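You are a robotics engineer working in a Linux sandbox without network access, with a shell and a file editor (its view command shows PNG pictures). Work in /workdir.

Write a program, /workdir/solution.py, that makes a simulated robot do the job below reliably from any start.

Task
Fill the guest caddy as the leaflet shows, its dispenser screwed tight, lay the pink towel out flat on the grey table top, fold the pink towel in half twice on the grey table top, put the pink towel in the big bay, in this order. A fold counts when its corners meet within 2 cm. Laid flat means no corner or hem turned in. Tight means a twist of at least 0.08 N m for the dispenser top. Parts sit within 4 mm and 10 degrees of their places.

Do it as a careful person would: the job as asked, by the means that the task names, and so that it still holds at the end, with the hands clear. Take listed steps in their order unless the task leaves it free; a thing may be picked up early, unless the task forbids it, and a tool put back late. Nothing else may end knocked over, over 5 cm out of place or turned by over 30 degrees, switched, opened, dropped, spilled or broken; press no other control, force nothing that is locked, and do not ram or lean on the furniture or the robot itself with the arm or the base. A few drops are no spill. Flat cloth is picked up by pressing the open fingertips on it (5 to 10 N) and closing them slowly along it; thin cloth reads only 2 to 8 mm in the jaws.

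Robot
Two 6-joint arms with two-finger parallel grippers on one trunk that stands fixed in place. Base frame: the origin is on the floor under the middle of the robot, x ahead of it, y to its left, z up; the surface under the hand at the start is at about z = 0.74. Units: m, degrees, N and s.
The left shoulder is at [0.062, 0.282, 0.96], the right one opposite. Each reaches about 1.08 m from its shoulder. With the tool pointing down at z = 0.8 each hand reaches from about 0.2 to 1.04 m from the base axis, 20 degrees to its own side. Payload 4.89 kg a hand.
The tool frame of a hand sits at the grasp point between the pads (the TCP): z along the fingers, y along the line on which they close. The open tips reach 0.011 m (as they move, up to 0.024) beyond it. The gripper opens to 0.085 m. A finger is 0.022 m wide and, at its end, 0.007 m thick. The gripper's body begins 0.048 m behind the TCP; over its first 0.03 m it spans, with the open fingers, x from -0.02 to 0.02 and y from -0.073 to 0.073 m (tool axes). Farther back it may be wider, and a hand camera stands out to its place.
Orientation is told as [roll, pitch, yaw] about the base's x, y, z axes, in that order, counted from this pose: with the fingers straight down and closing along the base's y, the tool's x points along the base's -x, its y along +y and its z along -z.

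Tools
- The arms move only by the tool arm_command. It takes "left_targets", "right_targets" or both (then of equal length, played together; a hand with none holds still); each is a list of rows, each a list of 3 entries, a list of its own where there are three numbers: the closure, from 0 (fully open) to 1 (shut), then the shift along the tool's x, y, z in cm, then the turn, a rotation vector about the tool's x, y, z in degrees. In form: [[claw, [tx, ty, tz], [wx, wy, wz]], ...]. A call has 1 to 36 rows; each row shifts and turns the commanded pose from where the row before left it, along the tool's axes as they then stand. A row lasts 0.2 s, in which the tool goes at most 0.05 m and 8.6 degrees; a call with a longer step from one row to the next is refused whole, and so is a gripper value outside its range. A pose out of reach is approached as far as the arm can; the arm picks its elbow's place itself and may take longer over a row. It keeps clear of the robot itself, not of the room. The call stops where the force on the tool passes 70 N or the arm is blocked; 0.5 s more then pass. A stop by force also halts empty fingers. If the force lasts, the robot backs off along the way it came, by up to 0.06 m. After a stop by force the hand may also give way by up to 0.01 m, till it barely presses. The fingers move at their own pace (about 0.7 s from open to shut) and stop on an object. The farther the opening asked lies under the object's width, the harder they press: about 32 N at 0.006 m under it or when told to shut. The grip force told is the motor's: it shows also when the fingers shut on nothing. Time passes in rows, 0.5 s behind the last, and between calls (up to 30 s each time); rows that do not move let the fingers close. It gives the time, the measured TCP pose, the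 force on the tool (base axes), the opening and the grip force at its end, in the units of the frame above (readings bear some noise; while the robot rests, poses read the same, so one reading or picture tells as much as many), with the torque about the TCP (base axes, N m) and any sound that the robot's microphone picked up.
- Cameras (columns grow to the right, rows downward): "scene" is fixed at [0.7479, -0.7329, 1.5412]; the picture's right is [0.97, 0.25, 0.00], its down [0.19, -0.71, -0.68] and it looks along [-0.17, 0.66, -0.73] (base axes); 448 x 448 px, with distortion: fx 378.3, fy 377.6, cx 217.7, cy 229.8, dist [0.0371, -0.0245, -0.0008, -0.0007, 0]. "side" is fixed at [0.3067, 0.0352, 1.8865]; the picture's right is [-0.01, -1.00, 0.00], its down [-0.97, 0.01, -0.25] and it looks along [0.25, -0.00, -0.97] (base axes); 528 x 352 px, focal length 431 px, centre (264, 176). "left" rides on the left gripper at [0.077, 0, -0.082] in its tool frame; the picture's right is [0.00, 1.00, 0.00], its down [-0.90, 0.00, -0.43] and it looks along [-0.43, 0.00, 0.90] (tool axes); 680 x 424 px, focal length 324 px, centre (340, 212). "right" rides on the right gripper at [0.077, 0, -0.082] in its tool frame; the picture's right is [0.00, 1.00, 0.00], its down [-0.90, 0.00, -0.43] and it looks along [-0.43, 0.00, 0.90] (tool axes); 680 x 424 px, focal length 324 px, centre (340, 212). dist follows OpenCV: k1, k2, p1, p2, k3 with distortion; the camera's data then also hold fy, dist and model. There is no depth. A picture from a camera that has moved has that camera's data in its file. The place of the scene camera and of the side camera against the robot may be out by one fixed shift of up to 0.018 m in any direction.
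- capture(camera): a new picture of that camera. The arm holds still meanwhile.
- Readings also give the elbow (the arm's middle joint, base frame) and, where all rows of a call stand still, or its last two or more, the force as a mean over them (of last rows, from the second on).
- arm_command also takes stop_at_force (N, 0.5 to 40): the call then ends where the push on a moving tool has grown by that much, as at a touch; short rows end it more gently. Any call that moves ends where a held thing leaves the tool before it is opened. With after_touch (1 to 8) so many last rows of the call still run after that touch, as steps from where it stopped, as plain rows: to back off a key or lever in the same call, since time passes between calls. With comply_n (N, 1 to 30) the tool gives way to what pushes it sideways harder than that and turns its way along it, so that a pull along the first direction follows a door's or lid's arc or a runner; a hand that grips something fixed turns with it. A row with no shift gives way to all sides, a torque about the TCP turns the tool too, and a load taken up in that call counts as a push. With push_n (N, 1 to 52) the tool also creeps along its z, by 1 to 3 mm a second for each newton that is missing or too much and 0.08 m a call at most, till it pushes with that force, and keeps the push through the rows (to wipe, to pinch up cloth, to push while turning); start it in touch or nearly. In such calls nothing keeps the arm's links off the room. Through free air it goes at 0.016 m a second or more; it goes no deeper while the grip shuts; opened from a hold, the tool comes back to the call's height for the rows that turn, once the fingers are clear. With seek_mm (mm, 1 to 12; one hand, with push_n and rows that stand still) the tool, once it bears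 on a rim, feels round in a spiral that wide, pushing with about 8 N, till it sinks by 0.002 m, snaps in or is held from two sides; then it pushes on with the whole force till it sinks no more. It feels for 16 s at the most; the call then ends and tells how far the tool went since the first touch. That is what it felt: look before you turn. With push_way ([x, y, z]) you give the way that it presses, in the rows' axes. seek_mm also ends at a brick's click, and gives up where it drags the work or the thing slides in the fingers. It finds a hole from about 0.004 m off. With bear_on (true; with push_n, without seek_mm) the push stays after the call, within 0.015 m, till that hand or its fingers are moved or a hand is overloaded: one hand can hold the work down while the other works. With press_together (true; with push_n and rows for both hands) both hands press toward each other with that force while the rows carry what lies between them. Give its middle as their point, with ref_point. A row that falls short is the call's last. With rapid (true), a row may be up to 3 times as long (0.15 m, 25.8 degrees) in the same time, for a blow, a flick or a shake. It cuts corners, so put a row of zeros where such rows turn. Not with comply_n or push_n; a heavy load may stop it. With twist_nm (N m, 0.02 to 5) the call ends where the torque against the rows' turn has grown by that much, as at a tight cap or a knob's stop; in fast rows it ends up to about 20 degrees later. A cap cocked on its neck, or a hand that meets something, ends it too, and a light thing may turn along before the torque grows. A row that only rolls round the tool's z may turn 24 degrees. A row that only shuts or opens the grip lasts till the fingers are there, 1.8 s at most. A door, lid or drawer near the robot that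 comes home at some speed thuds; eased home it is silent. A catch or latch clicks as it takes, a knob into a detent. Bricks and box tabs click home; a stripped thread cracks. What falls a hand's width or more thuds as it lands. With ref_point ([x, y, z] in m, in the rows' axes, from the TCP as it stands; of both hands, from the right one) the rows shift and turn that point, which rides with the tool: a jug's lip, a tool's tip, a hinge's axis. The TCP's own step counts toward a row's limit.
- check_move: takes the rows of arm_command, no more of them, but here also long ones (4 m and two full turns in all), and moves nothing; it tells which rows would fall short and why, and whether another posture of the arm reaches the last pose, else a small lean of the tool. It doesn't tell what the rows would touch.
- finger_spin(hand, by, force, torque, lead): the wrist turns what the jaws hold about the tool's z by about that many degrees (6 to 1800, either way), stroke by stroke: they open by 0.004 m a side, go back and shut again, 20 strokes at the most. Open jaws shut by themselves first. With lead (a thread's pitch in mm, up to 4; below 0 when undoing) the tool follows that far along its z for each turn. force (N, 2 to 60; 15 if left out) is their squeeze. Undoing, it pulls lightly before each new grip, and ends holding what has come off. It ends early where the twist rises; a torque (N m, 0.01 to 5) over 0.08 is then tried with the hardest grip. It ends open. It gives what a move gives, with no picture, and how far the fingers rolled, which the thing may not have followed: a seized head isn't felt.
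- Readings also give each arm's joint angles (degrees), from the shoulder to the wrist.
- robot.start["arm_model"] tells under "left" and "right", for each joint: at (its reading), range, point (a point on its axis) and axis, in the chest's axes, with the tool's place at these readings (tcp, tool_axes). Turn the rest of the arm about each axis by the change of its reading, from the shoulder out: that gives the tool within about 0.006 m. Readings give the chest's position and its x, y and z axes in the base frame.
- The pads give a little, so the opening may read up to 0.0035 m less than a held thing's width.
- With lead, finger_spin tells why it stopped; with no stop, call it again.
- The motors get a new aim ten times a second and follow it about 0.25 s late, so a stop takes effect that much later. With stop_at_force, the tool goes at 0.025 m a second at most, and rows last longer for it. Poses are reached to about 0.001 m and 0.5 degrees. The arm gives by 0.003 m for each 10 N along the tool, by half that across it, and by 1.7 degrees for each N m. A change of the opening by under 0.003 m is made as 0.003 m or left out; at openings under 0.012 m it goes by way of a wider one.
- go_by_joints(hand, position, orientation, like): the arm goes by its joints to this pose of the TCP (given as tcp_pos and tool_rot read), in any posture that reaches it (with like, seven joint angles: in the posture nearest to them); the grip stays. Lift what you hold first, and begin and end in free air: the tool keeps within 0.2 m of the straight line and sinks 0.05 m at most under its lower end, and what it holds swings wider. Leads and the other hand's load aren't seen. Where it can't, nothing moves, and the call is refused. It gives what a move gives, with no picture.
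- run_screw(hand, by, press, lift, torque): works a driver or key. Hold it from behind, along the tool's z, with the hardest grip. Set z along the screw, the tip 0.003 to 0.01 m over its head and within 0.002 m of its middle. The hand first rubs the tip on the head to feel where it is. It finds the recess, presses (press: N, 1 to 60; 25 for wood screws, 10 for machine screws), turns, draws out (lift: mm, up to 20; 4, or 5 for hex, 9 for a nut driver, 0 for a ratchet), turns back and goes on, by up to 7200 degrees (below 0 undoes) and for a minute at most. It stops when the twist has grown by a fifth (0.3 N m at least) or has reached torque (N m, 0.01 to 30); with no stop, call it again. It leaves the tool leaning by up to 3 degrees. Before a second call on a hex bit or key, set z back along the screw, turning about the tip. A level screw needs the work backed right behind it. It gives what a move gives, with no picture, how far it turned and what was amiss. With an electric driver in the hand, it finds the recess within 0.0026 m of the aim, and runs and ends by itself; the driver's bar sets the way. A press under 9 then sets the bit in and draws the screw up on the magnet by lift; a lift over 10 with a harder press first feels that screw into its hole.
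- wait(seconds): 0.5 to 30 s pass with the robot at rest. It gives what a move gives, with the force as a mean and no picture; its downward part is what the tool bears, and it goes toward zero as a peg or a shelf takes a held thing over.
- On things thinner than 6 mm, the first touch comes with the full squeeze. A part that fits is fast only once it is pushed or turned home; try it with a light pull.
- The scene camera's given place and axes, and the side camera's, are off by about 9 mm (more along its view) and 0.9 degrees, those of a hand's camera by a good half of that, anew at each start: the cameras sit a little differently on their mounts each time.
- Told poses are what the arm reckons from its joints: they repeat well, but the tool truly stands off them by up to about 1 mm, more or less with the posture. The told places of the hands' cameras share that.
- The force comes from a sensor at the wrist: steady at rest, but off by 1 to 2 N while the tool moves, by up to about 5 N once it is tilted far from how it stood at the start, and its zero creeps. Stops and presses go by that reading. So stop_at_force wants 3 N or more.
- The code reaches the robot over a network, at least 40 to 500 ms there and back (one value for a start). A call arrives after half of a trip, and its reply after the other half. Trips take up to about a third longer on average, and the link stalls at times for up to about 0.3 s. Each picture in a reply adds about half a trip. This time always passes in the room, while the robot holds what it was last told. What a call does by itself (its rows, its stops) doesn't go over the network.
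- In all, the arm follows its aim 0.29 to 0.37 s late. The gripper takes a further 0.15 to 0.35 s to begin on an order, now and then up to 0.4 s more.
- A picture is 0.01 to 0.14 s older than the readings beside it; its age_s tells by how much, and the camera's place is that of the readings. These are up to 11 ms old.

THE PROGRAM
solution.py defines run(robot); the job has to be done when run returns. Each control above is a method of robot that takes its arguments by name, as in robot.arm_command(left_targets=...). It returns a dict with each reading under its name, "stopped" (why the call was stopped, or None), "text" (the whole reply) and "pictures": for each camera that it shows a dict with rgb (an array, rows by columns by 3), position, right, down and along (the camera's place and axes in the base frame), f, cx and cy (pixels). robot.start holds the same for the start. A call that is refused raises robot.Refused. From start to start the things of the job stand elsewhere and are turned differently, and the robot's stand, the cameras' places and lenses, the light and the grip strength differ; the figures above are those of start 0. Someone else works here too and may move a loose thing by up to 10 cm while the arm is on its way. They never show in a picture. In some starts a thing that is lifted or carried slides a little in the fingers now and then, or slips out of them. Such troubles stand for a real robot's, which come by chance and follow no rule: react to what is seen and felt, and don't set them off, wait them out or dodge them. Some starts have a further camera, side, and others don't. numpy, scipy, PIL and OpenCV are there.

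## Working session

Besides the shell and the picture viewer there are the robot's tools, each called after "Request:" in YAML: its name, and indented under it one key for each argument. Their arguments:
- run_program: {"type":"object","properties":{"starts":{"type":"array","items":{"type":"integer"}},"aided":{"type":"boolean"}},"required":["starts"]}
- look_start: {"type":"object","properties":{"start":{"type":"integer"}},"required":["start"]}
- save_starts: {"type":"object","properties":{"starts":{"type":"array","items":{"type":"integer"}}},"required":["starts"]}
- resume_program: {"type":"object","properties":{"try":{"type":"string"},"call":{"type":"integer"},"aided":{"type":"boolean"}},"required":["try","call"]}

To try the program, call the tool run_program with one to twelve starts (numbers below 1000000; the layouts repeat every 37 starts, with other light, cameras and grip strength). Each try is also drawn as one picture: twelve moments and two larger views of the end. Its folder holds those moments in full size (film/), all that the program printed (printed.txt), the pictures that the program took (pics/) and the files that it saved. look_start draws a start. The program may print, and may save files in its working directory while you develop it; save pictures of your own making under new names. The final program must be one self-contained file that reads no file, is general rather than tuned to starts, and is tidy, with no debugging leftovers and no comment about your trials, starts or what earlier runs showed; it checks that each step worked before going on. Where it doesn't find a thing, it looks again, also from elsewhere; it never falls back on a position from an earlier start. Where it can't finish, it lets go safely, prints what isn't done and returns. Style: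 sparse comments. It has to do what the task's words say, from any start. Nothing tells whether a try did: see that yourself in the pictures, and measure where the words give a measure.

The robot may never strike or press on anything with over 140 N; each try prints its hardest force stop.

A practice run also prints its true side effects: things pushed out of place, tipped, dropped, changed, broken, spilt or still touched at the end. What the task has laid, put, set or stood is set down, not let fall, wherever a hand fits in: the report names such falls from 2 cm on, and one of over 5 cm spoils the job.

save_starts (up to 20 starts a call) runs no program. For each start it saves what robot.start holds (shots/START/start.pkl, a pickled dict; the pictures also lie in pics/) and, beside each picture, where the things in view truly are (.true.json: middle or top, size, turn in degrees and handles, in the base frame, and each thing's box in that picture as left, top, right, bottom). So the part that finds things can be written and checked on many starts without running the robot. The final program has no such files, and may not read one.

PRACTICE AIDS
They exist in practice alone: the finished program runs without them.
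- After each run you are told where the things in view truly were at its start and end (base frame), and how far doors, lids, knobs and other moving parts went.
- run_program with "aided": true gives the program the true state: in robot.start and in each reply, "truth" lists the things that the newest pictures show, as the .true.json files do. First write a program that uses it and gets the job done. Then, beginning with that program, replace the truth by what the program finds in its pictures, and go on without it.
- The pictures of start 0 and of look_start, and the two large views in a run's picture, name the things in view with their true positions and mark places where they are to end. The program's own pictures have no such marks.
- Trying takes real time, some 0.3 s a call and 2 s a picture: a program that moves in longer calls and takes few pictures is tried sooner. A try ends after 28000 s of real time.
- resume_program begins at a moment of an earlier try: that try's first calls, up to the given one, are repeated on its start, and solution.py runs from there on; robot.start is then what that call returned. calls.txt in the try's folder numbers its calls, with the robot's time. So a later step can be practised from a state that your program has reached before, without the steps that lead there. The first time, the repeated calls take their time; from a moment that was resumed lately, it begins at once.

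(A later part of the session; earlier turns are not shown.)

```bash
cd /workdir; wc -l src/*; cat tools/build.sh; cat src/a_base.py src/a_dbg.py src/b_arm.py
```

```text
    97 src/a_base.py
    51 src/a_dbg.py
   172 src/b_arm.py
   279 src/c_view.py
    50 src/d_models.py
   140 src/d_search.py
   145 src/e_room.py
   321 src/f_job.py
   101 src/g_outline.py
   369 src/h_towel.py
   129 src/i_fold.py
     9 src/j_run.py
    38 src/x_f1.py
    23 src/x_fold.py
     1 src/x_k.py
    18 src/x_probe.py
    18 src/x_state.py
    22 src/x_towel.py
  1983 total
#!/bin/sh
cd /workdir
if [ "$1" = final ]; then cat src/a_base.py src/[b-w]_*.py | grep -v '  #D$' > solution.py; else cat src/[a-w]_*.py $@ > solution.py; fi
python -m pyflakes solution.py 2>/dev/null | grep -v "multiple\|imported but" | head; python -m py_compile solution.py
import functools
import itertools
import math

import cv2
import numpy as np
from scipy.ndimage import gaussian_filter1d, minimum_filter1d
from scipy.spatial import ConvexHull

DOWN = np.diag([-1.0, 1.0, -1.0])
UP = np.array([0.0, 0.0, 1.0])
TABLE = 0.74


def vec(*a):
    return np.array(a, float)


def unit(v):
    v = np.asarray(v, float)
    return v / (np.linalg.norm(v) + 1e-12)


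def norm(v):
    return float(np.linalg.norm(v))


def rot(v):
    """Rotation matrix of a rotation vector in degrees."""
    return cv2.Rodrigues(np.radians(np.asarray(v, float)))[0]


def rotvec(R):
    return np.degrees(cv2.Rodrigues(R)[0].ravel())


def rz(a):
    return rot([0, 0, a])


def heading(a):
    return vec(math.cos(math.radians(a)), math.sin(math.radians(a)), 0)


def bearing(v):
    return math.degrees(math.atan2(v[1], v[0]))


def wrap(a, period=360.0):
    return (a + period / 2) % period - period / 2


def at(p, z):
    return vec(p[0], p[1], z)


def tool(yaw=0.0, pitch=0.0, roll=0.0):
    """Tool axes: fingers down, then rolled, pitched and turned about the base axes."""
    return rz(yaw) @ rot([0, pitch, 0]) @ rot([roll, 0, 0]) @ DOWN


def yaw_of(R):
    """The yaw of tool axes, whichever way they lean."""
    return math.degrees(math.atan2(-R[1, 0] - R[0, 1], R[1, 1] - R[0, 0]))


def angle(a, b):
    return math.degrees(math.acos(np.clip(unit(a) @ unit(b), -1, 1)))


class Pose:
    def __init__(self, p, R=None):
        self.p, self.R = np.array(p, float), np.eye(3) if R is None else R

    def __call__(self, *x):
        return np.asarray(x[0] if len(x) == 1 else x, float) @ self.R.T + self.p

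    def __matmul__(self, other):
        return Pose(self(other.p), self.R @ other.R)

    def __add__(self, shift):
        return Pose(self.p + shift, self.R)

    def inverse(self):
        return Pose(-self.R.T @ self.p, self.R.T)

    @property
    def yaw(self):
        return bearing(self.R[:, 0])

    @property
    def tilt(self):
        return angle(self.R[:, 2], UP)


class Failed(Exception):
    """A step did not work."""

import time, pickle
from scipy.spatial.transform import Rotation
T0 = time.time()
_LOG = open('log.txt', 'w')
TRUTH = {}
NOW = [0.0]
NAMES = {'bottle': 'square dispenser bottle', 'jar': 'round guest jar', 'lid': 'wooden jar lid', 'holder': 'oblong soap holder', 'soap': 'yellow guest soap', 'pump': 'dispenser top', 'caddy': 'guest caddy'}
def _f(x):
    if isinstance(x, np.ndarray): return str(np.round(x, 1 if np.abs(x).max() > 3 else 3).tolist()).replace(' ', '')
    return '%.3f' % x if isinstance(x, (float, np.floating)) else x
def log(*a):
    print('%4.0f' % NOW[0], *[_f(x) for x in a], file=_LOG, flush=True)
def show(B, tag, h, goal=None):
    NOW[0] = B.reply['time_s']
    log(tag, h.side[0], h.p if goal is None else 'off ' + str(((h.p - goal) * 1000).round(1)), 'yaw %.0f' % yaw_of(h.R), 'F', h.force.round(1), 'gap %.1f' % (h.gap * 1000), (B.reply['stopped'] or '')[:160])
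_N = [0]
def keep(job, hand, reply):
    NOW[0] = job.body.reply['time_s']
    t = {t['name']: t for t in reply.get('truth', [])}
    TRUTH.clear(); TRUTH.update(t)
    p = dict(reply['pictures'][hand.side]); p['png'] = cv2.imencode('.png', p.pop('rgb'))[1]
    p.update(tag=_N[0], cam=hand.side, truth=t, tool=(hand.p, hand.R, hand.gap), time=NOW[0], fix=(hand.mount['fix'].p, hand.mount['fix'].R, hand.mount.get('grey')),
             parts={n: (q.p, q.R) for n, q in list(job.room.parts.items()) + [(k, getattr(job.room, k)) for k in ('caddy', 'board', 'leaflet')] if q})
    with open('views.pkl', 'ab') as f: pickle.dump(p, f)
    log('pic', _N[0], hand.side[0]); _N[0] += 1
def err(name, pose):
    t = TRUTH.get(NAMES[name])
    if not t: return ''
    s = CADDY if name == 'caddy' else SHAPES[name]
    return 'err %s tilt %.0f/%s' % (((pose((s.low + s.high) / 2) - t['centre']) * 1000).round(1), pose.tilt, t['tilt'])
V = {}
def towel_truth(tag=''):
    t = TRUTH.get('pink towel')
    if t:
        c = np.array(t['own_corners'])
        log('  T' + tag, c, t['lies_open'], t['top_z'], 'sides', np.array([norm(c[i] - c[(i + 1) % 4]) for i in range(4)]))
def towel_log(o):
    towel_truth()
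    pose, half = o.box()
    log('  O', pose.p[:2], '%.1f' % pose.yaw, 2 * half, 'area %.3f' % o.share, 'whole' if o.whole else 'cut', 'FLAT' if o.is_flat() else '', ' '.join('%s:%.1f' % (_f(c.tip[:2]), c.fault) for c in o.corners if c.fault < 3))
def peek(job):
    r = job.robot.capture(camera='scene')
    TRUTH.clear(); TRUTH.update({t['name']: t for t in r.get('truth', [])}); towel_truth('p')
def keep_start(robot):
    pickle.dump({k: v for k, v in robot.start.items() if k not in ('pictures', 'truth', 'text')}, open('start.pkl', 'wb'))
def which(p):
    t = TRUTH.get('pink towel')
    if not t: return -2
    d = np.linalg.norm((np.array(t['own_corners']) - p)[:, :2], axis=1)
    return d.argmin() if d.min() < 0.02 else -1


def tip_reach(gap):
    """How far the finger tips stand beyond the TCP at an opening."""
    return float(np.interp(gap, [0, 0.021, 0.0425, 0.059, 0.072, 0.0852], [0.0244, 0.0246, 0.0227, 0.0193, 0.016, 0.0114]))


def claw_for(gap):
    return float(np.clip(1 - gap / 0.0852, 0, 1))


def distance(a, b):
    """The free distance between two sets of balls."""
    return (np.linalg.norm(a[:, None, :3] - b[:, :3], axis=2) - a[:, 3:] - b[:, 3]).min()


class Hand:
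    """Latest readings and the kinematics of one arm."""

    def __init__(self, side, start):
        self.side = side
        self.sign = 1 if side == 'left' else -1
        self.claw, self.held, self.bite = 0.0, None, None
        self.mount = {'fix': Pose([0, 0, 0]), 'known': False}
        model = start['arm_model'][side]
        chest, axes = vec(*start['chest position']), np.array(start['chest axes']).T
        used = [k for k, a in enumerate(model['axis']) if norm(a) > 0.5]
        self.used = used
        self.q0 = np.array(model['at'])[used]
        self.limits = np.array(model['range'])[used]
        self.points = np.array(model['point'])[used] @ axes.T + chest
        self.axes = np.array([unit(axes @ model['axis'][k]) for k in used])
        self.read(start)
        self.p0, self.R0 = self.p, self.R

    def read(self, reply):
        s = self.side
        roll, pitch, yaw = reply[s + '_tool_rot']
        self.p, self.R = vec(*reply[s + '_tcp_pos']), tool(yaw, pitch, roll)
        self.force = vec(*reply.get(s + '_mean force', reply[s + '_ft_force']))
        self.torque = vec(*reply[s + '_torque'])
        self.gap = reply[s + '_finger_gap']
        self.q = np.array(reply[s + '_joint angles'])[self.used]

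    @property
    def pose(self):
        return Pose(self.p, self.R)

    def chain(self, q):
        R, t = np.eye(3), np.zeros(3)
        points, axes = [], []
        for a, c, dq in zip(self.axes, self.points, q - self.q0):
            points.append(R @ c + t)
            axes.append(R @ a)
            J = rot(a * dq)
            R, t = R @ J, R @ (c - J @ c) + t
        return R @ self.p0 + t, R @ self.R0, np.array(points), np.array(axes)

    def swing(self, p):
        return bearing(p - self.points[0]) - bearing(self.p0 - self.points[0])

    @functools.lru_cache(64)
    def solve(self, pose):
        """The joint angles and the joints' places for a pose, or None."""
        q = self.q0.copy()
        swing = self.swing(pose(0, 0, -0.24))
        q[0] += swing * self.axes[0, 2]
        q[5] = wrap(q[5] + (yaw_of(pose.R) - yaw_of(self.R0) - swing) * self.axes[5, 2])
        for _ in range(14):
            p, R, points, axes = self.chain(q)
            e = np.hstack([pose.p - p, 0.3 * np.radians(rotvec(pose.R @ R.T))])
            if norm(e) < 1e-3:
                return q, points
            J = np.hstack([np.cross(axes, p - points), 0.3 * axes]).T
            dq = np.degrees(J.T @ np.linalg.solve(J @ J.T + 1e-4 * np.eye(6), e))
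            q += dq * min(1, 25 / (np.abs(dq).max() + 1e-9))
        return None

    def reaches(self, pose):
        """Whether the arm takes this pose with ease, its wrist clear of the table and of the trunk."""
        solved = self.solve(pose)
        if not solved or pose.p[0] < 0.22:
            return False
        q, points = solved
        return bool((q > self.limits[:, 0] + 6).all() and (q < self.limits[:, 1] - 6).all() and q[2] > 20
                    and abs(q[4] - 90) < 68 and points[3, 2] > TABLE + 0.09 and norm((points[5] - points[0])[:2]) > 0.225)

    def balls(self, pose):
        """Balls (x, y, z, radius) that cover the hand, the wrist and the forearm at a pose."""
        balls = [(*pose(p), r) for *p, r in ((0, 0, -0.24, 0.06), (0, 0, -0.16, 0.05), (0, -0.035, -0.075, 0.04), (0, 0.035, -0.075, 0.04),
                                             (0.075, 0, -0.087, 0.035), (0, 0, -0.01, 0.035))]
        solved = self.solve(pose)
        if solved:
            elbow, first, second = solved[1][2:5]
            balls += [(*p, 0.06) for p in (second, first, 0.75 * first + 0.25 * elbow, 0.5 * (first + elbow))]
        return np.array(balls)

    def eased(self, p, R, axis=None):
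        """These tool axes, leaned as little as the arm needs to reach p."""
        if axis is None:
            axis = unit(np.cross(UP, p - self.points[0]))
        for lean in (0, 12, -12, 24, -24, 36, -36, 48, -48):
            if self.reaches(Pose(p, rot(axis * lean) @ R)):
                return rot(axis * lean) @ R
        raise Failed('a pose is out of reach')

    def sweep(self, start, goal, shares):
        """Poses between two others, turning the way round that the wrist allows."""
        yaws = [wrap(yaw_of(q.R) - self.swing(q.p)) + self.swing(q.p) for q in (start, goal)]
        ends = [rz(-y) @ q.R for y, q in zip(yaws, (start, goal))]
        spin = rotvec(ends[1] @ ends[0].T)
        return [Pose(start.p + t * (goal.p - start.p), rz(yaws[0] + t * (yaws[1] - yaws[0])) @ rot(t * spin) @ ends[0]) for t in shares]


class Body:
    """Both arms: turns lists of way points (position, axes, claw) into rows."""

    def __init__(self, robot):
        self.robot = robot
        self.left, self.right = Hand('left', robot.start), Hand('right', robot.start)
        self.reply = robot.start

    def call(self, name, **args):
        self.reply = getattr(self.robot, name)(**args)
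        self.left.read(self.reply)
        self.right.read(self.reply)
        return self.reply

    def apart(self, poses):
        """The free distance between the arms; a hand without a pose stands where it is."""
        return distance(*(h.balls(poses.get(h, h.pose)) for h in (self.left, self.right)))

    def rows(self, paths, step, turn):
        state = {h: (h.p, h.R, h.claw) for h in paths}
        rows = {h: [] for h in paths}
        for k in range(len(next(iter(paths.values())))):
            legs, n = {}, 1
            for h, path in paths.items():
                p, R, claw = state[h]
                goal = tuple(path[k]) + (None,) * (3 - len(path[k]))
                state[h] = tuple(old if new is None else new for old, new in zip(state[h], goal))
                legs[h] = (state[h][0] - p, R, rotvec(R.T @ state[h][1]))
                n = max(n, math.ceil(norm(legs[h][0]) / step), math.ceil(norm(legs[h][2]) / turn))
            for h, (shift, R, spin) in legs.items():
                for _ in range(n):
                    rows[h].append([float(state[h][2]), (R.T @ shift * 100 / n).tolist(), (spin / n).tolist()])
                    R = R @ rot(spin / n)
        return rows

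    def play(self, paths, step=0.048, turn=8.4, **options):
        """Run way points for one or both hands; returns why it stopped, or None."""
        rows = self.rows(paths, step, turn)
        poses = {h: h.pose for h in paths}
        least = min(0.015, self.apart(poses) - 0.005)
        for k, row in enumerate(zip(*rows.values())):
            poses = {h: q @ Pose(vec(*r[1]) / 100, rot(r[2])) for (h, q), r in zip(poses.items(), row)}
            if (len(rows[next(iter(rows))]) - k) % 2 and self.apart(poses) < least:
                raise Failed('the arms would meet')
        for k in range(0, len(next(iter(rows.values()))), 36):
            part = {h.side + '_targets': r[k:k + 36] for h, r in rows.items()}
            reply = self.call('arm_command', **part, **options)
            for h, r in rows.items():
                h.claw = r[k:k + 36][-1][0]
            if reply['stopped']:
                return reply['stopped']
        if not options and any(norm(h.p - q.p) > 0.03 for h, q in poses.items()):
            log('SHORT', [(h.p - q.p).round(3) for h, q in poses.items()], reply['text'][:900])  #D
            return 'it fell short'
        return None

    def go(self, hand, *path, **options):
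        return self.play({hand: path}, **options)
```

```bash
cd /workdir; cat src/c_view.py src/d_models.py
```

```text
# Hue (degrees in log chroma against the table), its spread, the least and the most saturation.
COLOURS = {
    'green': (-147, 24, 0.075, 9),
    'yellow': (-84, 11, 0.09, 9),
    'board': (-56, 9, 0.2, 9),
    'wood': (-35, 11, 0.11, 9),
    'pink': (-12, 9, 0.2, 9),
    'metal': (-45, 24, 0.04, 0.3),
    'blue': (150, 25, 0.2, 9),
}


def ramp(x, low, high):
    return np.clip((x - low) / (high - low), 0, 1)


def sample(image, uv):
    """Bilinear values of an image at an array of pixel positions."""
    flat = uv.reshape(-1, 2).astype(np.float32)
    n = len(flat)
    flat = np.resize(flat, (n // 1024 + 1, 1024, 2))
    out = cv2.remap(image, flat, None, cv2.INTER_LINEAR, borderMode=cv2.BORDER_CONSTANT)
    return out.reshape((-1,) + image.shape[2:])[:n].reshape(uv.shape[:-1] + image.shape[2:])


CAMERA = Pose([0.077, 0, -0.082], rot([0, -25.4, 0]) @ rz(90))


class View:
    """One picture of a hand camera; mount is that camera's shared correction."""

    def __init__(self, picture, mount, hand, gap):
        self.told = hand @ CAMERA
        self.mount, self.hand, self.gap = mount, hand, gap
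        self.f, self.centre = picture['f'], vec(picture['cx'] - 0.5, picture['cy'] - 0.5)
        logs = np.log(cv2.GaussianBlur(picture['rgb'].astype(np.float32), (0, 0), 0.7) + 8)
        self.size = logs.shape[1::-1]
        self.light = logs.mean(axis=2)
        chroma = np.dstack([logs[..., 0] - logs[..., 1], logs[..., 2] - logs[..., 1]])
        some = chroma[::3, ::3][(self.light[::3, ::3] > 4.2) & (self.light[::3, ::3] < 5.5)]
        counts = np.histogram2d(*some.T, bins=41, range=[[-0.205, 0.205]] * 2)[0]
        grey = np.unravel_index(cv2.GaussianBlur(counts, (0, 0), 1).argmax(), counts.shape)
        self.chroma = chroma - np.float32(mount.setdefault('grey', (vec(*grey) - 20) * 0.01))
        self.saturation, hue = cv2.cartToPolar(self.chroma[..., 0], self.chroma[..., 1], angleInDegrees=True)
        self.hue, self.burnt = hue, ramp(logs[..., 0], math.log(215), math.log(252))
        self.maps = {}
        self.update()

    def update(self):
        self.pose = self.told @ self.mount['fix']
        self.eye = self.pose.p
        self.clear = np.zeros(self.size[::-1], np.float32)
        self.clear[3:-3, 3:-3] = 1
        for piece in finger_outlines(self.gap):
            hull = cv2.convexHull(self.project(self.hand(piece)).astype(np.int32))
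            cv2.fillConvexPoly(self.clear, hull, 0)
            cv2.polylines(self.clear, [hull], True, 0, 11 if self.mount['known'] else 45)

    def project(self, points, pose=None):
        pose = pose or self.pose
        q = (points - pose.p) @ pose.R
        return q[..., :2] * (self.f / np.maximum(q[..., 2:], 0.01)) + self.centre

    def ground(self, uv, z):
        """Where the rays of these pixels meet the level z."""
        uv = (np.asarray(uv, float) - self.centre) / self.f
        rays = np.concatenate([uv, np.ones_like(uv[..., :1])], axis=-1) @ self.pose.R.T
        return self.eye + rays * ((z - self.eye[2]) / np.minimum(rays[..., 2:], -0.05))

    def colour(self, name):
        if name not in self.maps:
            hue, spread, least, most = COLOURS[name]
            off = np.abs((self.hue - hue + 180) % 360 - 180)
            self.maps[name] = (ramp(off, 1.6 * spread, 0.8 * spread) * ramp(self.saturation, 0.6 * least, 1.4 * least)
                               * ramp(self.saturation, 1.2 * most, 0.8 * most) * ramp(self.light, 3.2, 3.6)).astype(np.float32)
            if name == 'pink':
                red, blue = self.chroma[..., 0], self.chroma[..., 1]
                self.maps[name][(self.burnt > 0) & (red - blue > 0.14 - 0.095 * self.burnt) & (red > 0.12 - 0.115 * self.burnt)
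                                & (np.abs(blue + 0.091) < 0.079)] = 1
        return self.maps[name]

    def features(self, name):
        """Brightness, chroma and the share of one colour, in one image."""
        if (name,) not in self.maps:
            self.maps[name,] = np.dstack([self.light, self.chroma, self.colour(name)])
        return self.maps[name,]

    def ridges(self):
        """For eight directions, how near each pixel is to an edge that faces that way."""
        if 'ridges' not in self.maps:
            image = np.dstack([self.light, 1.5 * cv2.GaussianBlur(self.chroma, (0, 0), 0.8)])
            gx, gy = (cv2.Sobel(image, -1, *d, scale=0.25) for d in ((1, 0), (0, 1)))
            xx, yy, xy = ((a * b).sum(axis=2) for a, b in ((gx, gx), (gy, gy), (gx, gy)))
            power = xx + yy + 1e-9
            strength = power / (power + 0.1 ** 2) * self.clear
            maps = []
            for a in np.arange(8) * np.pi / 4:
                facing = (((xx - yy) * math.cos(a) + 2 * xy * math.sin(a)) / power).clip(0) ** 2
                maps.append(cv2.blur(cv2.dilate(strength * facing, np.ones((3, 3), np.uint8)), (3, 3)))
            self.maps['ridges'] = np.array(maps)
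        return self.maps['ridges']

    def sees(self, points):
        return sample(self.clear, self.project(points)) > 0.9


def finger_outlines(gap):
    """Convex outlines of what the gripper's own camera sees of it, in tool axes."""
    tip, y = tip_reach(gap), gap / 2
    pieces = []
    for s in (-1, 1):
        pad = [(y, tip), (y + 0.008, tip), (y + 0.014, tip - 0.02), (y, tip - 0.04), (y + 0.018, tip - 0.04)]
        link = [(y, tip - 0.038), (y + 0.022, tip - 0.038), (0.075, -0.055), (max(0, y - 0.025), -0.055)]
        pieces.append(np.array([(x, s * a, z) for x in (-0.011, 0.011) for a, z in pad]))
        pieces.append(np.array([(x, s * a, z) for x in (-0.016, 0.016) for a, z in link]))
    return pieces


def ring(radius, z=0.0, x=0.0, y=0.0, n=28):
    a = np.arange(n) * 2 * np.pi / n
    return np.c_[x + radius * np.cos(a), y + radius * np.sin(a), np.full(n, z)]


def frame(hx, hy, z=0.0, r=0.0, x=0.0, y=0.0):
    """A rectangle of half sizes hx, hy with corners of radius r, anticlockwise."""
    out = []
    for k, (sx, sy) in enumerate(((1, 1), (-1, 1), (-1, -1), (1, -1))):
        for a in np.linspace(90 * k, 90 * k + 90, 4 if r else 1):
            out.append(vec(x + sx * (hx - r), y + sy * (hy - r), z) + r * heading(a))
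    return np.array(out)


def resample(loop, spacing, along=(0, 0, 0)):
    """Points and tangents on a closed polyline, evenly spaced as seen along a direction."""
    closed = np.vstack([loop, loop[:1]])
    steps = np.diff(closed, axis=0)
    lengths = np.linalg.norm(steps - np.outer(steps @ along, along), axis=1) + 1e-9
    ends = np.cumsum(lengths)
    n = max(6, int(ends[-1] / spacing))
    s = (np.arange(n) + 0.5) * ends[-1] / n
    k = np.searchsorted(ends, s)
    tangents = steps[k] / lengths[k, None]
    return closed[k + 1] - tangents * (ends[k] - s)[:, None], tangents


class Shape:
    """A thing as convex pieces, with rims (loop, step in brightness outward) on its top."""

    def __init__(self, colour, pieces, rims=(), spacing=0.003, trust=1.0):
        self.colour, self.spacing, self.trust = colour, spacing, trust
        self.pieces = [np.vstack(p) for p in pieces]
        self.points = np.vstack(self.pieces)
        self.low, self.high = self.points.min(axis=0), self.points.max(axis=0)
        self.middle = self.points.mean(axis=0)
        self.planes = [np.unique(ConvexHull(p).equations.round(5), axis=0) for p in self.pieces]
        self.rims = [resample(loop, spacing) + (step,) for loop, step in rims]

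    def distance(self, points):
        """About how near the nearest of these points (own axes) comes."""
        near = points[((points > self.low - 0.03) & (points < self.high + 0.03)).all(axis=1)]
        if not len(near):
            return 0.03
        return min((near @ planes[:, :3].T + planes[:, 3]).max(axis=1).min() for planes in self.planes)

    def hides(self, points, eye):
        """Which points (own axes) lie behind the shape as seen from the eye."""
        hidden = np.zeros(len(points), bool)
        for planes in self.planes:
            start = points @ planes[:, :3].T + planes[:, 3] + 0.0006
            slope = (eye - points) @ planes[:, :3].T
            t = -start / np.where(np.abs(slope) < 1e-9, 1e-9, slope)
            enter = np.where(slope < 0, t, 0).max(axis=1)
            hidden |= np.maximum(enter, 0) < np.minimum(np.where(slope >= 0, t, 1).min(axis=1), 1)
        return hidden

    def edges(self, view, pose):
        """Visible edge points (own axes), their outward normals in the picture, and their kind."""
        eye = pose.inverse()(view.eye)
        found = []
        for piece in self.pieces:
            order = cv2.convexHull(view.project(pose(piece)).astype(np.float32), returnPoints=False)[:, 0]
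            points, tangents = resample(piece[order], self.spacing, unit(eye - piece[0]))
            found.append((points, tangents, np.full(len(points), 2)))
        for points, tangents, step in self.rims:
            if eye[2] - points[0, 2] > 0.25 * norm(eye - points[0]):
                found.append((points, -tangents, np.full(len(points), step)))
        points, tangents, kinds = (np.concatenate(x) for x in zip(*found))
        uv = view.project(pose(points))
        along = view.project(pose(points + tangents * 0.001)) - uv
        normals = along[:, ::-1] * [1, -1] / (np.linalg.norm(along, axis=1, keepdims=True) + 1e-9)
        keep = (sample(view.clear, uv) > 0.9) & ~self.hides(points, eye)
        return points[keep], uv[keep], normals[keep], kinds[keep]


def match_edges(shape, pose, view, reach, others=()):
    """For each visible edge point of the model, the best edge in the picture within reach pixels."""
    points, uv, normals, kinds = shape.edges(view, pose)
    for other, place in others:
        back = place.inverse()
        keep = ~other.hides(back(pose(points)), back(view.eye))
        points, uv, normals, kinds = points[keep], uv[keep], normals[keep], kinds[keep]
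    if len(points) < 4:
        return None
    zoom = max(1.0, 0.24 / norm(pose(points[0]) - view.eye))
    wide, reach = reach > 10, reach * zoom
    t = np.arange(-2 * math.ceil(reach) - 2, 2 * math.ceil(reach) + 3) * 0.5
    line = uv[:, None] + normals[:, None] * t[:, None]
    side = normals[:, None, ::-1] * [1.2, -1.2]
    image = view.features(shape.colour)
    profile = (sample(image, line + side) + sample(image, line - side)) / 2
    step, t = profile[:, 4:] - profile[:, :-4], t[2:-2]
    polarity = np.where(np.abs(kinds) == 1, kinds, 0)[:, None]
    light = np.where(polarity != 0, np.maximum(step[..., 0] * polarity, 0), np.abs(step[..., 0]))
    outline = (kinds == 2)[:, None]
    strength = (np.where(outline, 0.5, 1) * light + 1.5 * np.hypot(step[..., 1], step[..., 2])
                - np.where(outline, 0.3, 0) * step[..., 3]).clip(0)
    if wide:
        strength = (-0.5 * step[..., 3] * outline).clip(0)
    strength *= sample(view.clear, line[:, 2:-2]) > 0.9
    best = (np.sqrt(strength) * np.exp(-0.5 * (t / (1.2 * reach)) ** 2)).argmax(axis=1).clip(1, len(t) - 2)
    rows = np.arange(len(best))
    for _ in range(2):
        best = (best + np.array([strength[rows, best + d] for d in (-1, 0, 1)]).argmax(axis=0) - 1).clip(1, len(t) - 2)
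    a, b, c = (strength[rows, best + d] for d in (-1, 0, 1))
    offset = t[best] + 0.5 * (0.5 * (a - c) / np.minimum(a - 2 * b + c, -1e-6)).clip(-1, 1)
    trust = np.where(kinds == 2, shape.trust, 1)
    return points, uv + normals * offset[:, None], normals / zoom, b ** 2 / (b ** 2 + 0.1 ** 2) * trust, offset / zoom, trust


def fit(shape, pose, views, reaches, loose, others=(), axes=np.eye(3), mount=None):
    """Move a model until its edges lie on those of the pictures.

    loose is the pose's expected error along and about the axes; with mount, that camera's place is fitted too.
    """
    scale = np.array(tuple(loose) + ((0.005,) * 3 + (0.6,) * 3 if mount else ()))
    middle = pose(shape.middle)
    first = mount['fix'] if mount else None

    def unpack(x):
        x = x * scale
        turn = rot(axes @ x[3:6])
        moved = Pose(middle + turn @ (pose.p - middle) + axes @ x[:3], turn @ pose.R)
        return moved, first @ Pose(x[6:9], rot(x[9:])) if mount else None

    def residuals(x, matches):
        moved, fix = unpack(x)
        return np.concatenate([((v.project(moved(m[0]), v.told @ fix if v.mount is mount else None) - m[1]) * m[2]).sum(1)
                               for v, m in matches])

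    x = np.zeros(len(scale))
    for reach in reaches:
        matches = [(v, match_edges(shape, unpack(x)[0], v, reach, others)) for v in views]
        matches = [(v, m) for v, m in matches if m]
        if not matches:
            break
        weight = np.concatenate([m[3] for _, m in matches])
        r = residuals(x, matches)
        J = np.array([residuals(x + 0.01 * e, matches) - r for e in np.eye(len(x))]).T / 0.01
        dx = np.zeros(len(x))
        for _ in range(5):
            w = 0.25 * weight / (1 + ((r + J @ dx) / (0.3 * reach)) ** 2) ** 2 / max(1, reach / 3) ** 2
            dx = -np.linalg.solve(J.T @ (J * w[:, None]) + np.eye(len(x)), J.T @ (w * r) + x)
        x = x + dx
        if mount:
            mount['fix'] = unpack(x)[1]
            for v in views:
                v.update()
    return unpack(x)[0]


def support(shape, pose, views, others=()):
    """The share of the model's visible edges that the pictures bear out."""
    matches = [m for m in (match_edges(shape, pose, v, 2, others) for v in views) if m]
    if not matches:
        return 0.0
    weight, offset, trust = (np.concatenate([m[k] for m in matches]) for k in (3, 4, 5))
    return float((weight * np.exp(-0.5 * offset ** 2)).sum() / (trust.sum() + 8))


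# Models stand on z = 0 with their long side along x. The pump's z = 0 is its collar's lower edge, x its spout.
WELL_Y, FLOOR = 0.0967, 0.006
WELL_X = {'bottle': 0.0944, 'jar': 0.0141, 'holder': -0.0769}
BAY_Y = -0.0442


def block(hx, hy, low, high, r=0.0, bevel=0.0, y=0.0):
    levels = [(low, bevel), (low + 0.3 * bevel, 0.3 * bevel), (low + bevel, 0),
              (high - bevel, 0), (high - 0.3 * bevel, 0.3 * bevel), (high, bevel)]
    return [frame(hx - d, hy - d, z, r and max(r - d, 0.0005), y=y) for z, d in (levels if bevel else levels[::5])]


def rod(radius, low, high, x=0.0, y=0.0, n=28):
    return [ring(radius, z, x, y, n) for z in (low, high)]


CADDY = Shape('wood', [block(0.13, 0.0958, 0, 0.0293, y=-0.0442), block(0.13, 0.046, 0, 0.0153, y=0.094)],
              [(frame(0.1235, 0.0893, 0.0293, y=-0.0442), 0),
               (frame(0.0265, 0.0265, 0.0153, x=WELL_X['bottle'], y=WELL_Y), 0),
               (ring(0.0285, 0.0153, WELL_X['jar'], WELL_Y), 0),
               (frame(0.0435, 0.0295, 0.0153, x=WELL_X['holder'], y=WELL_Y), 0)], 0.008)
WALLS = Shape('wood', [block(0.13, 0.046, 0, 0.0153, y=0.094), block(0.13, 0.14, 0, FLOOR)]
              + [block(0.13, 0.0035, 0, 0.0293, y=y) for y in (-0.1365, 0.0481)]
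              + [[p + (x, 0, 0) for p in block(0.0035, 0.0958, 0, 0.0293, y=-0.0442)] for x in (-0.1265, 0.1265)])
EASEL = Shape('metal', [[np.array([(x, y, z) for y in (-0.21, 0.21) for x, z in ((0, 0), (0.153, 0.265), (0.2, 0))])]])
BOARD = Shape('board', [block(0.16, 0.085, 0, 0.0085)], spacing=0.006)
POST = Shape('board', [rod(0.011, 0, 0.085, 0.1, 0.045, 12)])
SPOUT = [p @ rot([0, 90, 0]).T + [0, 0, 0.0377] for p in rod(0.0031, 0.005, 0.032, n=10)]
SHAPES = {
    'bottle': Shape('green', [block(0.025, 0.025, 0, 0.0797, 0.005, 0.005), rod(0.0119, 0.078, 0.091)],
                    [(ring(0.0119, 0.091), -1), (ring(0.0085, 0.091), 1)], trust=0.7),
    'pump': Shape('metal', [rod(0.0159, 0, 0.0167, n=20), rod(0.0041, 0.016, 0.032, n=10), rod(0.0096, 0.0315, 0.0428, n=16),
                            SPOUT, rod(0.0028, -0.0607, 0.001, n=10)], spacing=0.0025),
    'jar': Shape('green', [rod(0.027, 0, 0.06)], [(ring(0.027, 0.06), -1), (ring(0.0234, 0.06), 1)], trust=0.7),
    'lid': Shape('wood', [rod(0.0269, 0.0074, 0.0134), rod(0.0073, 0.0124, 0.029, n=16), rod(0.022, 0, 0.008)],
                 [(ring(0.025, 0.0134), 0), (ring(0.0058, 0.029), 0)]),
    'holder': Shape('green', [block(0.0418, 0.0278, 0, 0.022, 0.0074)], [(frame(0.0388, 0.0248, 0.022, 0.0045), 1)]),
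    'soap': Shape('yellow', [block(0.0353, 0.0214, 0, 0.03, 0.006, 0.005)]),
}
# The ways a part may lie: its turn from upright, and the yaw after which it looks the same.
RESTS = {
    'bottle': [((0, 0, 0), 90), ((0, 90, 0), 360)],
    'pump': [((103, 0, 0), 360), ((-103, 0, 0), 360)],
    'jar': [((0, 0, 0), 1), ((0, 90, 0), 360)],
    'lid': [((0, 0, 0), 1)],
    'holder': [((0, 0, 0), 180)],
    'soap': [((0, 0, 0), 180), ((90, 0, 0), 180)],
}
```

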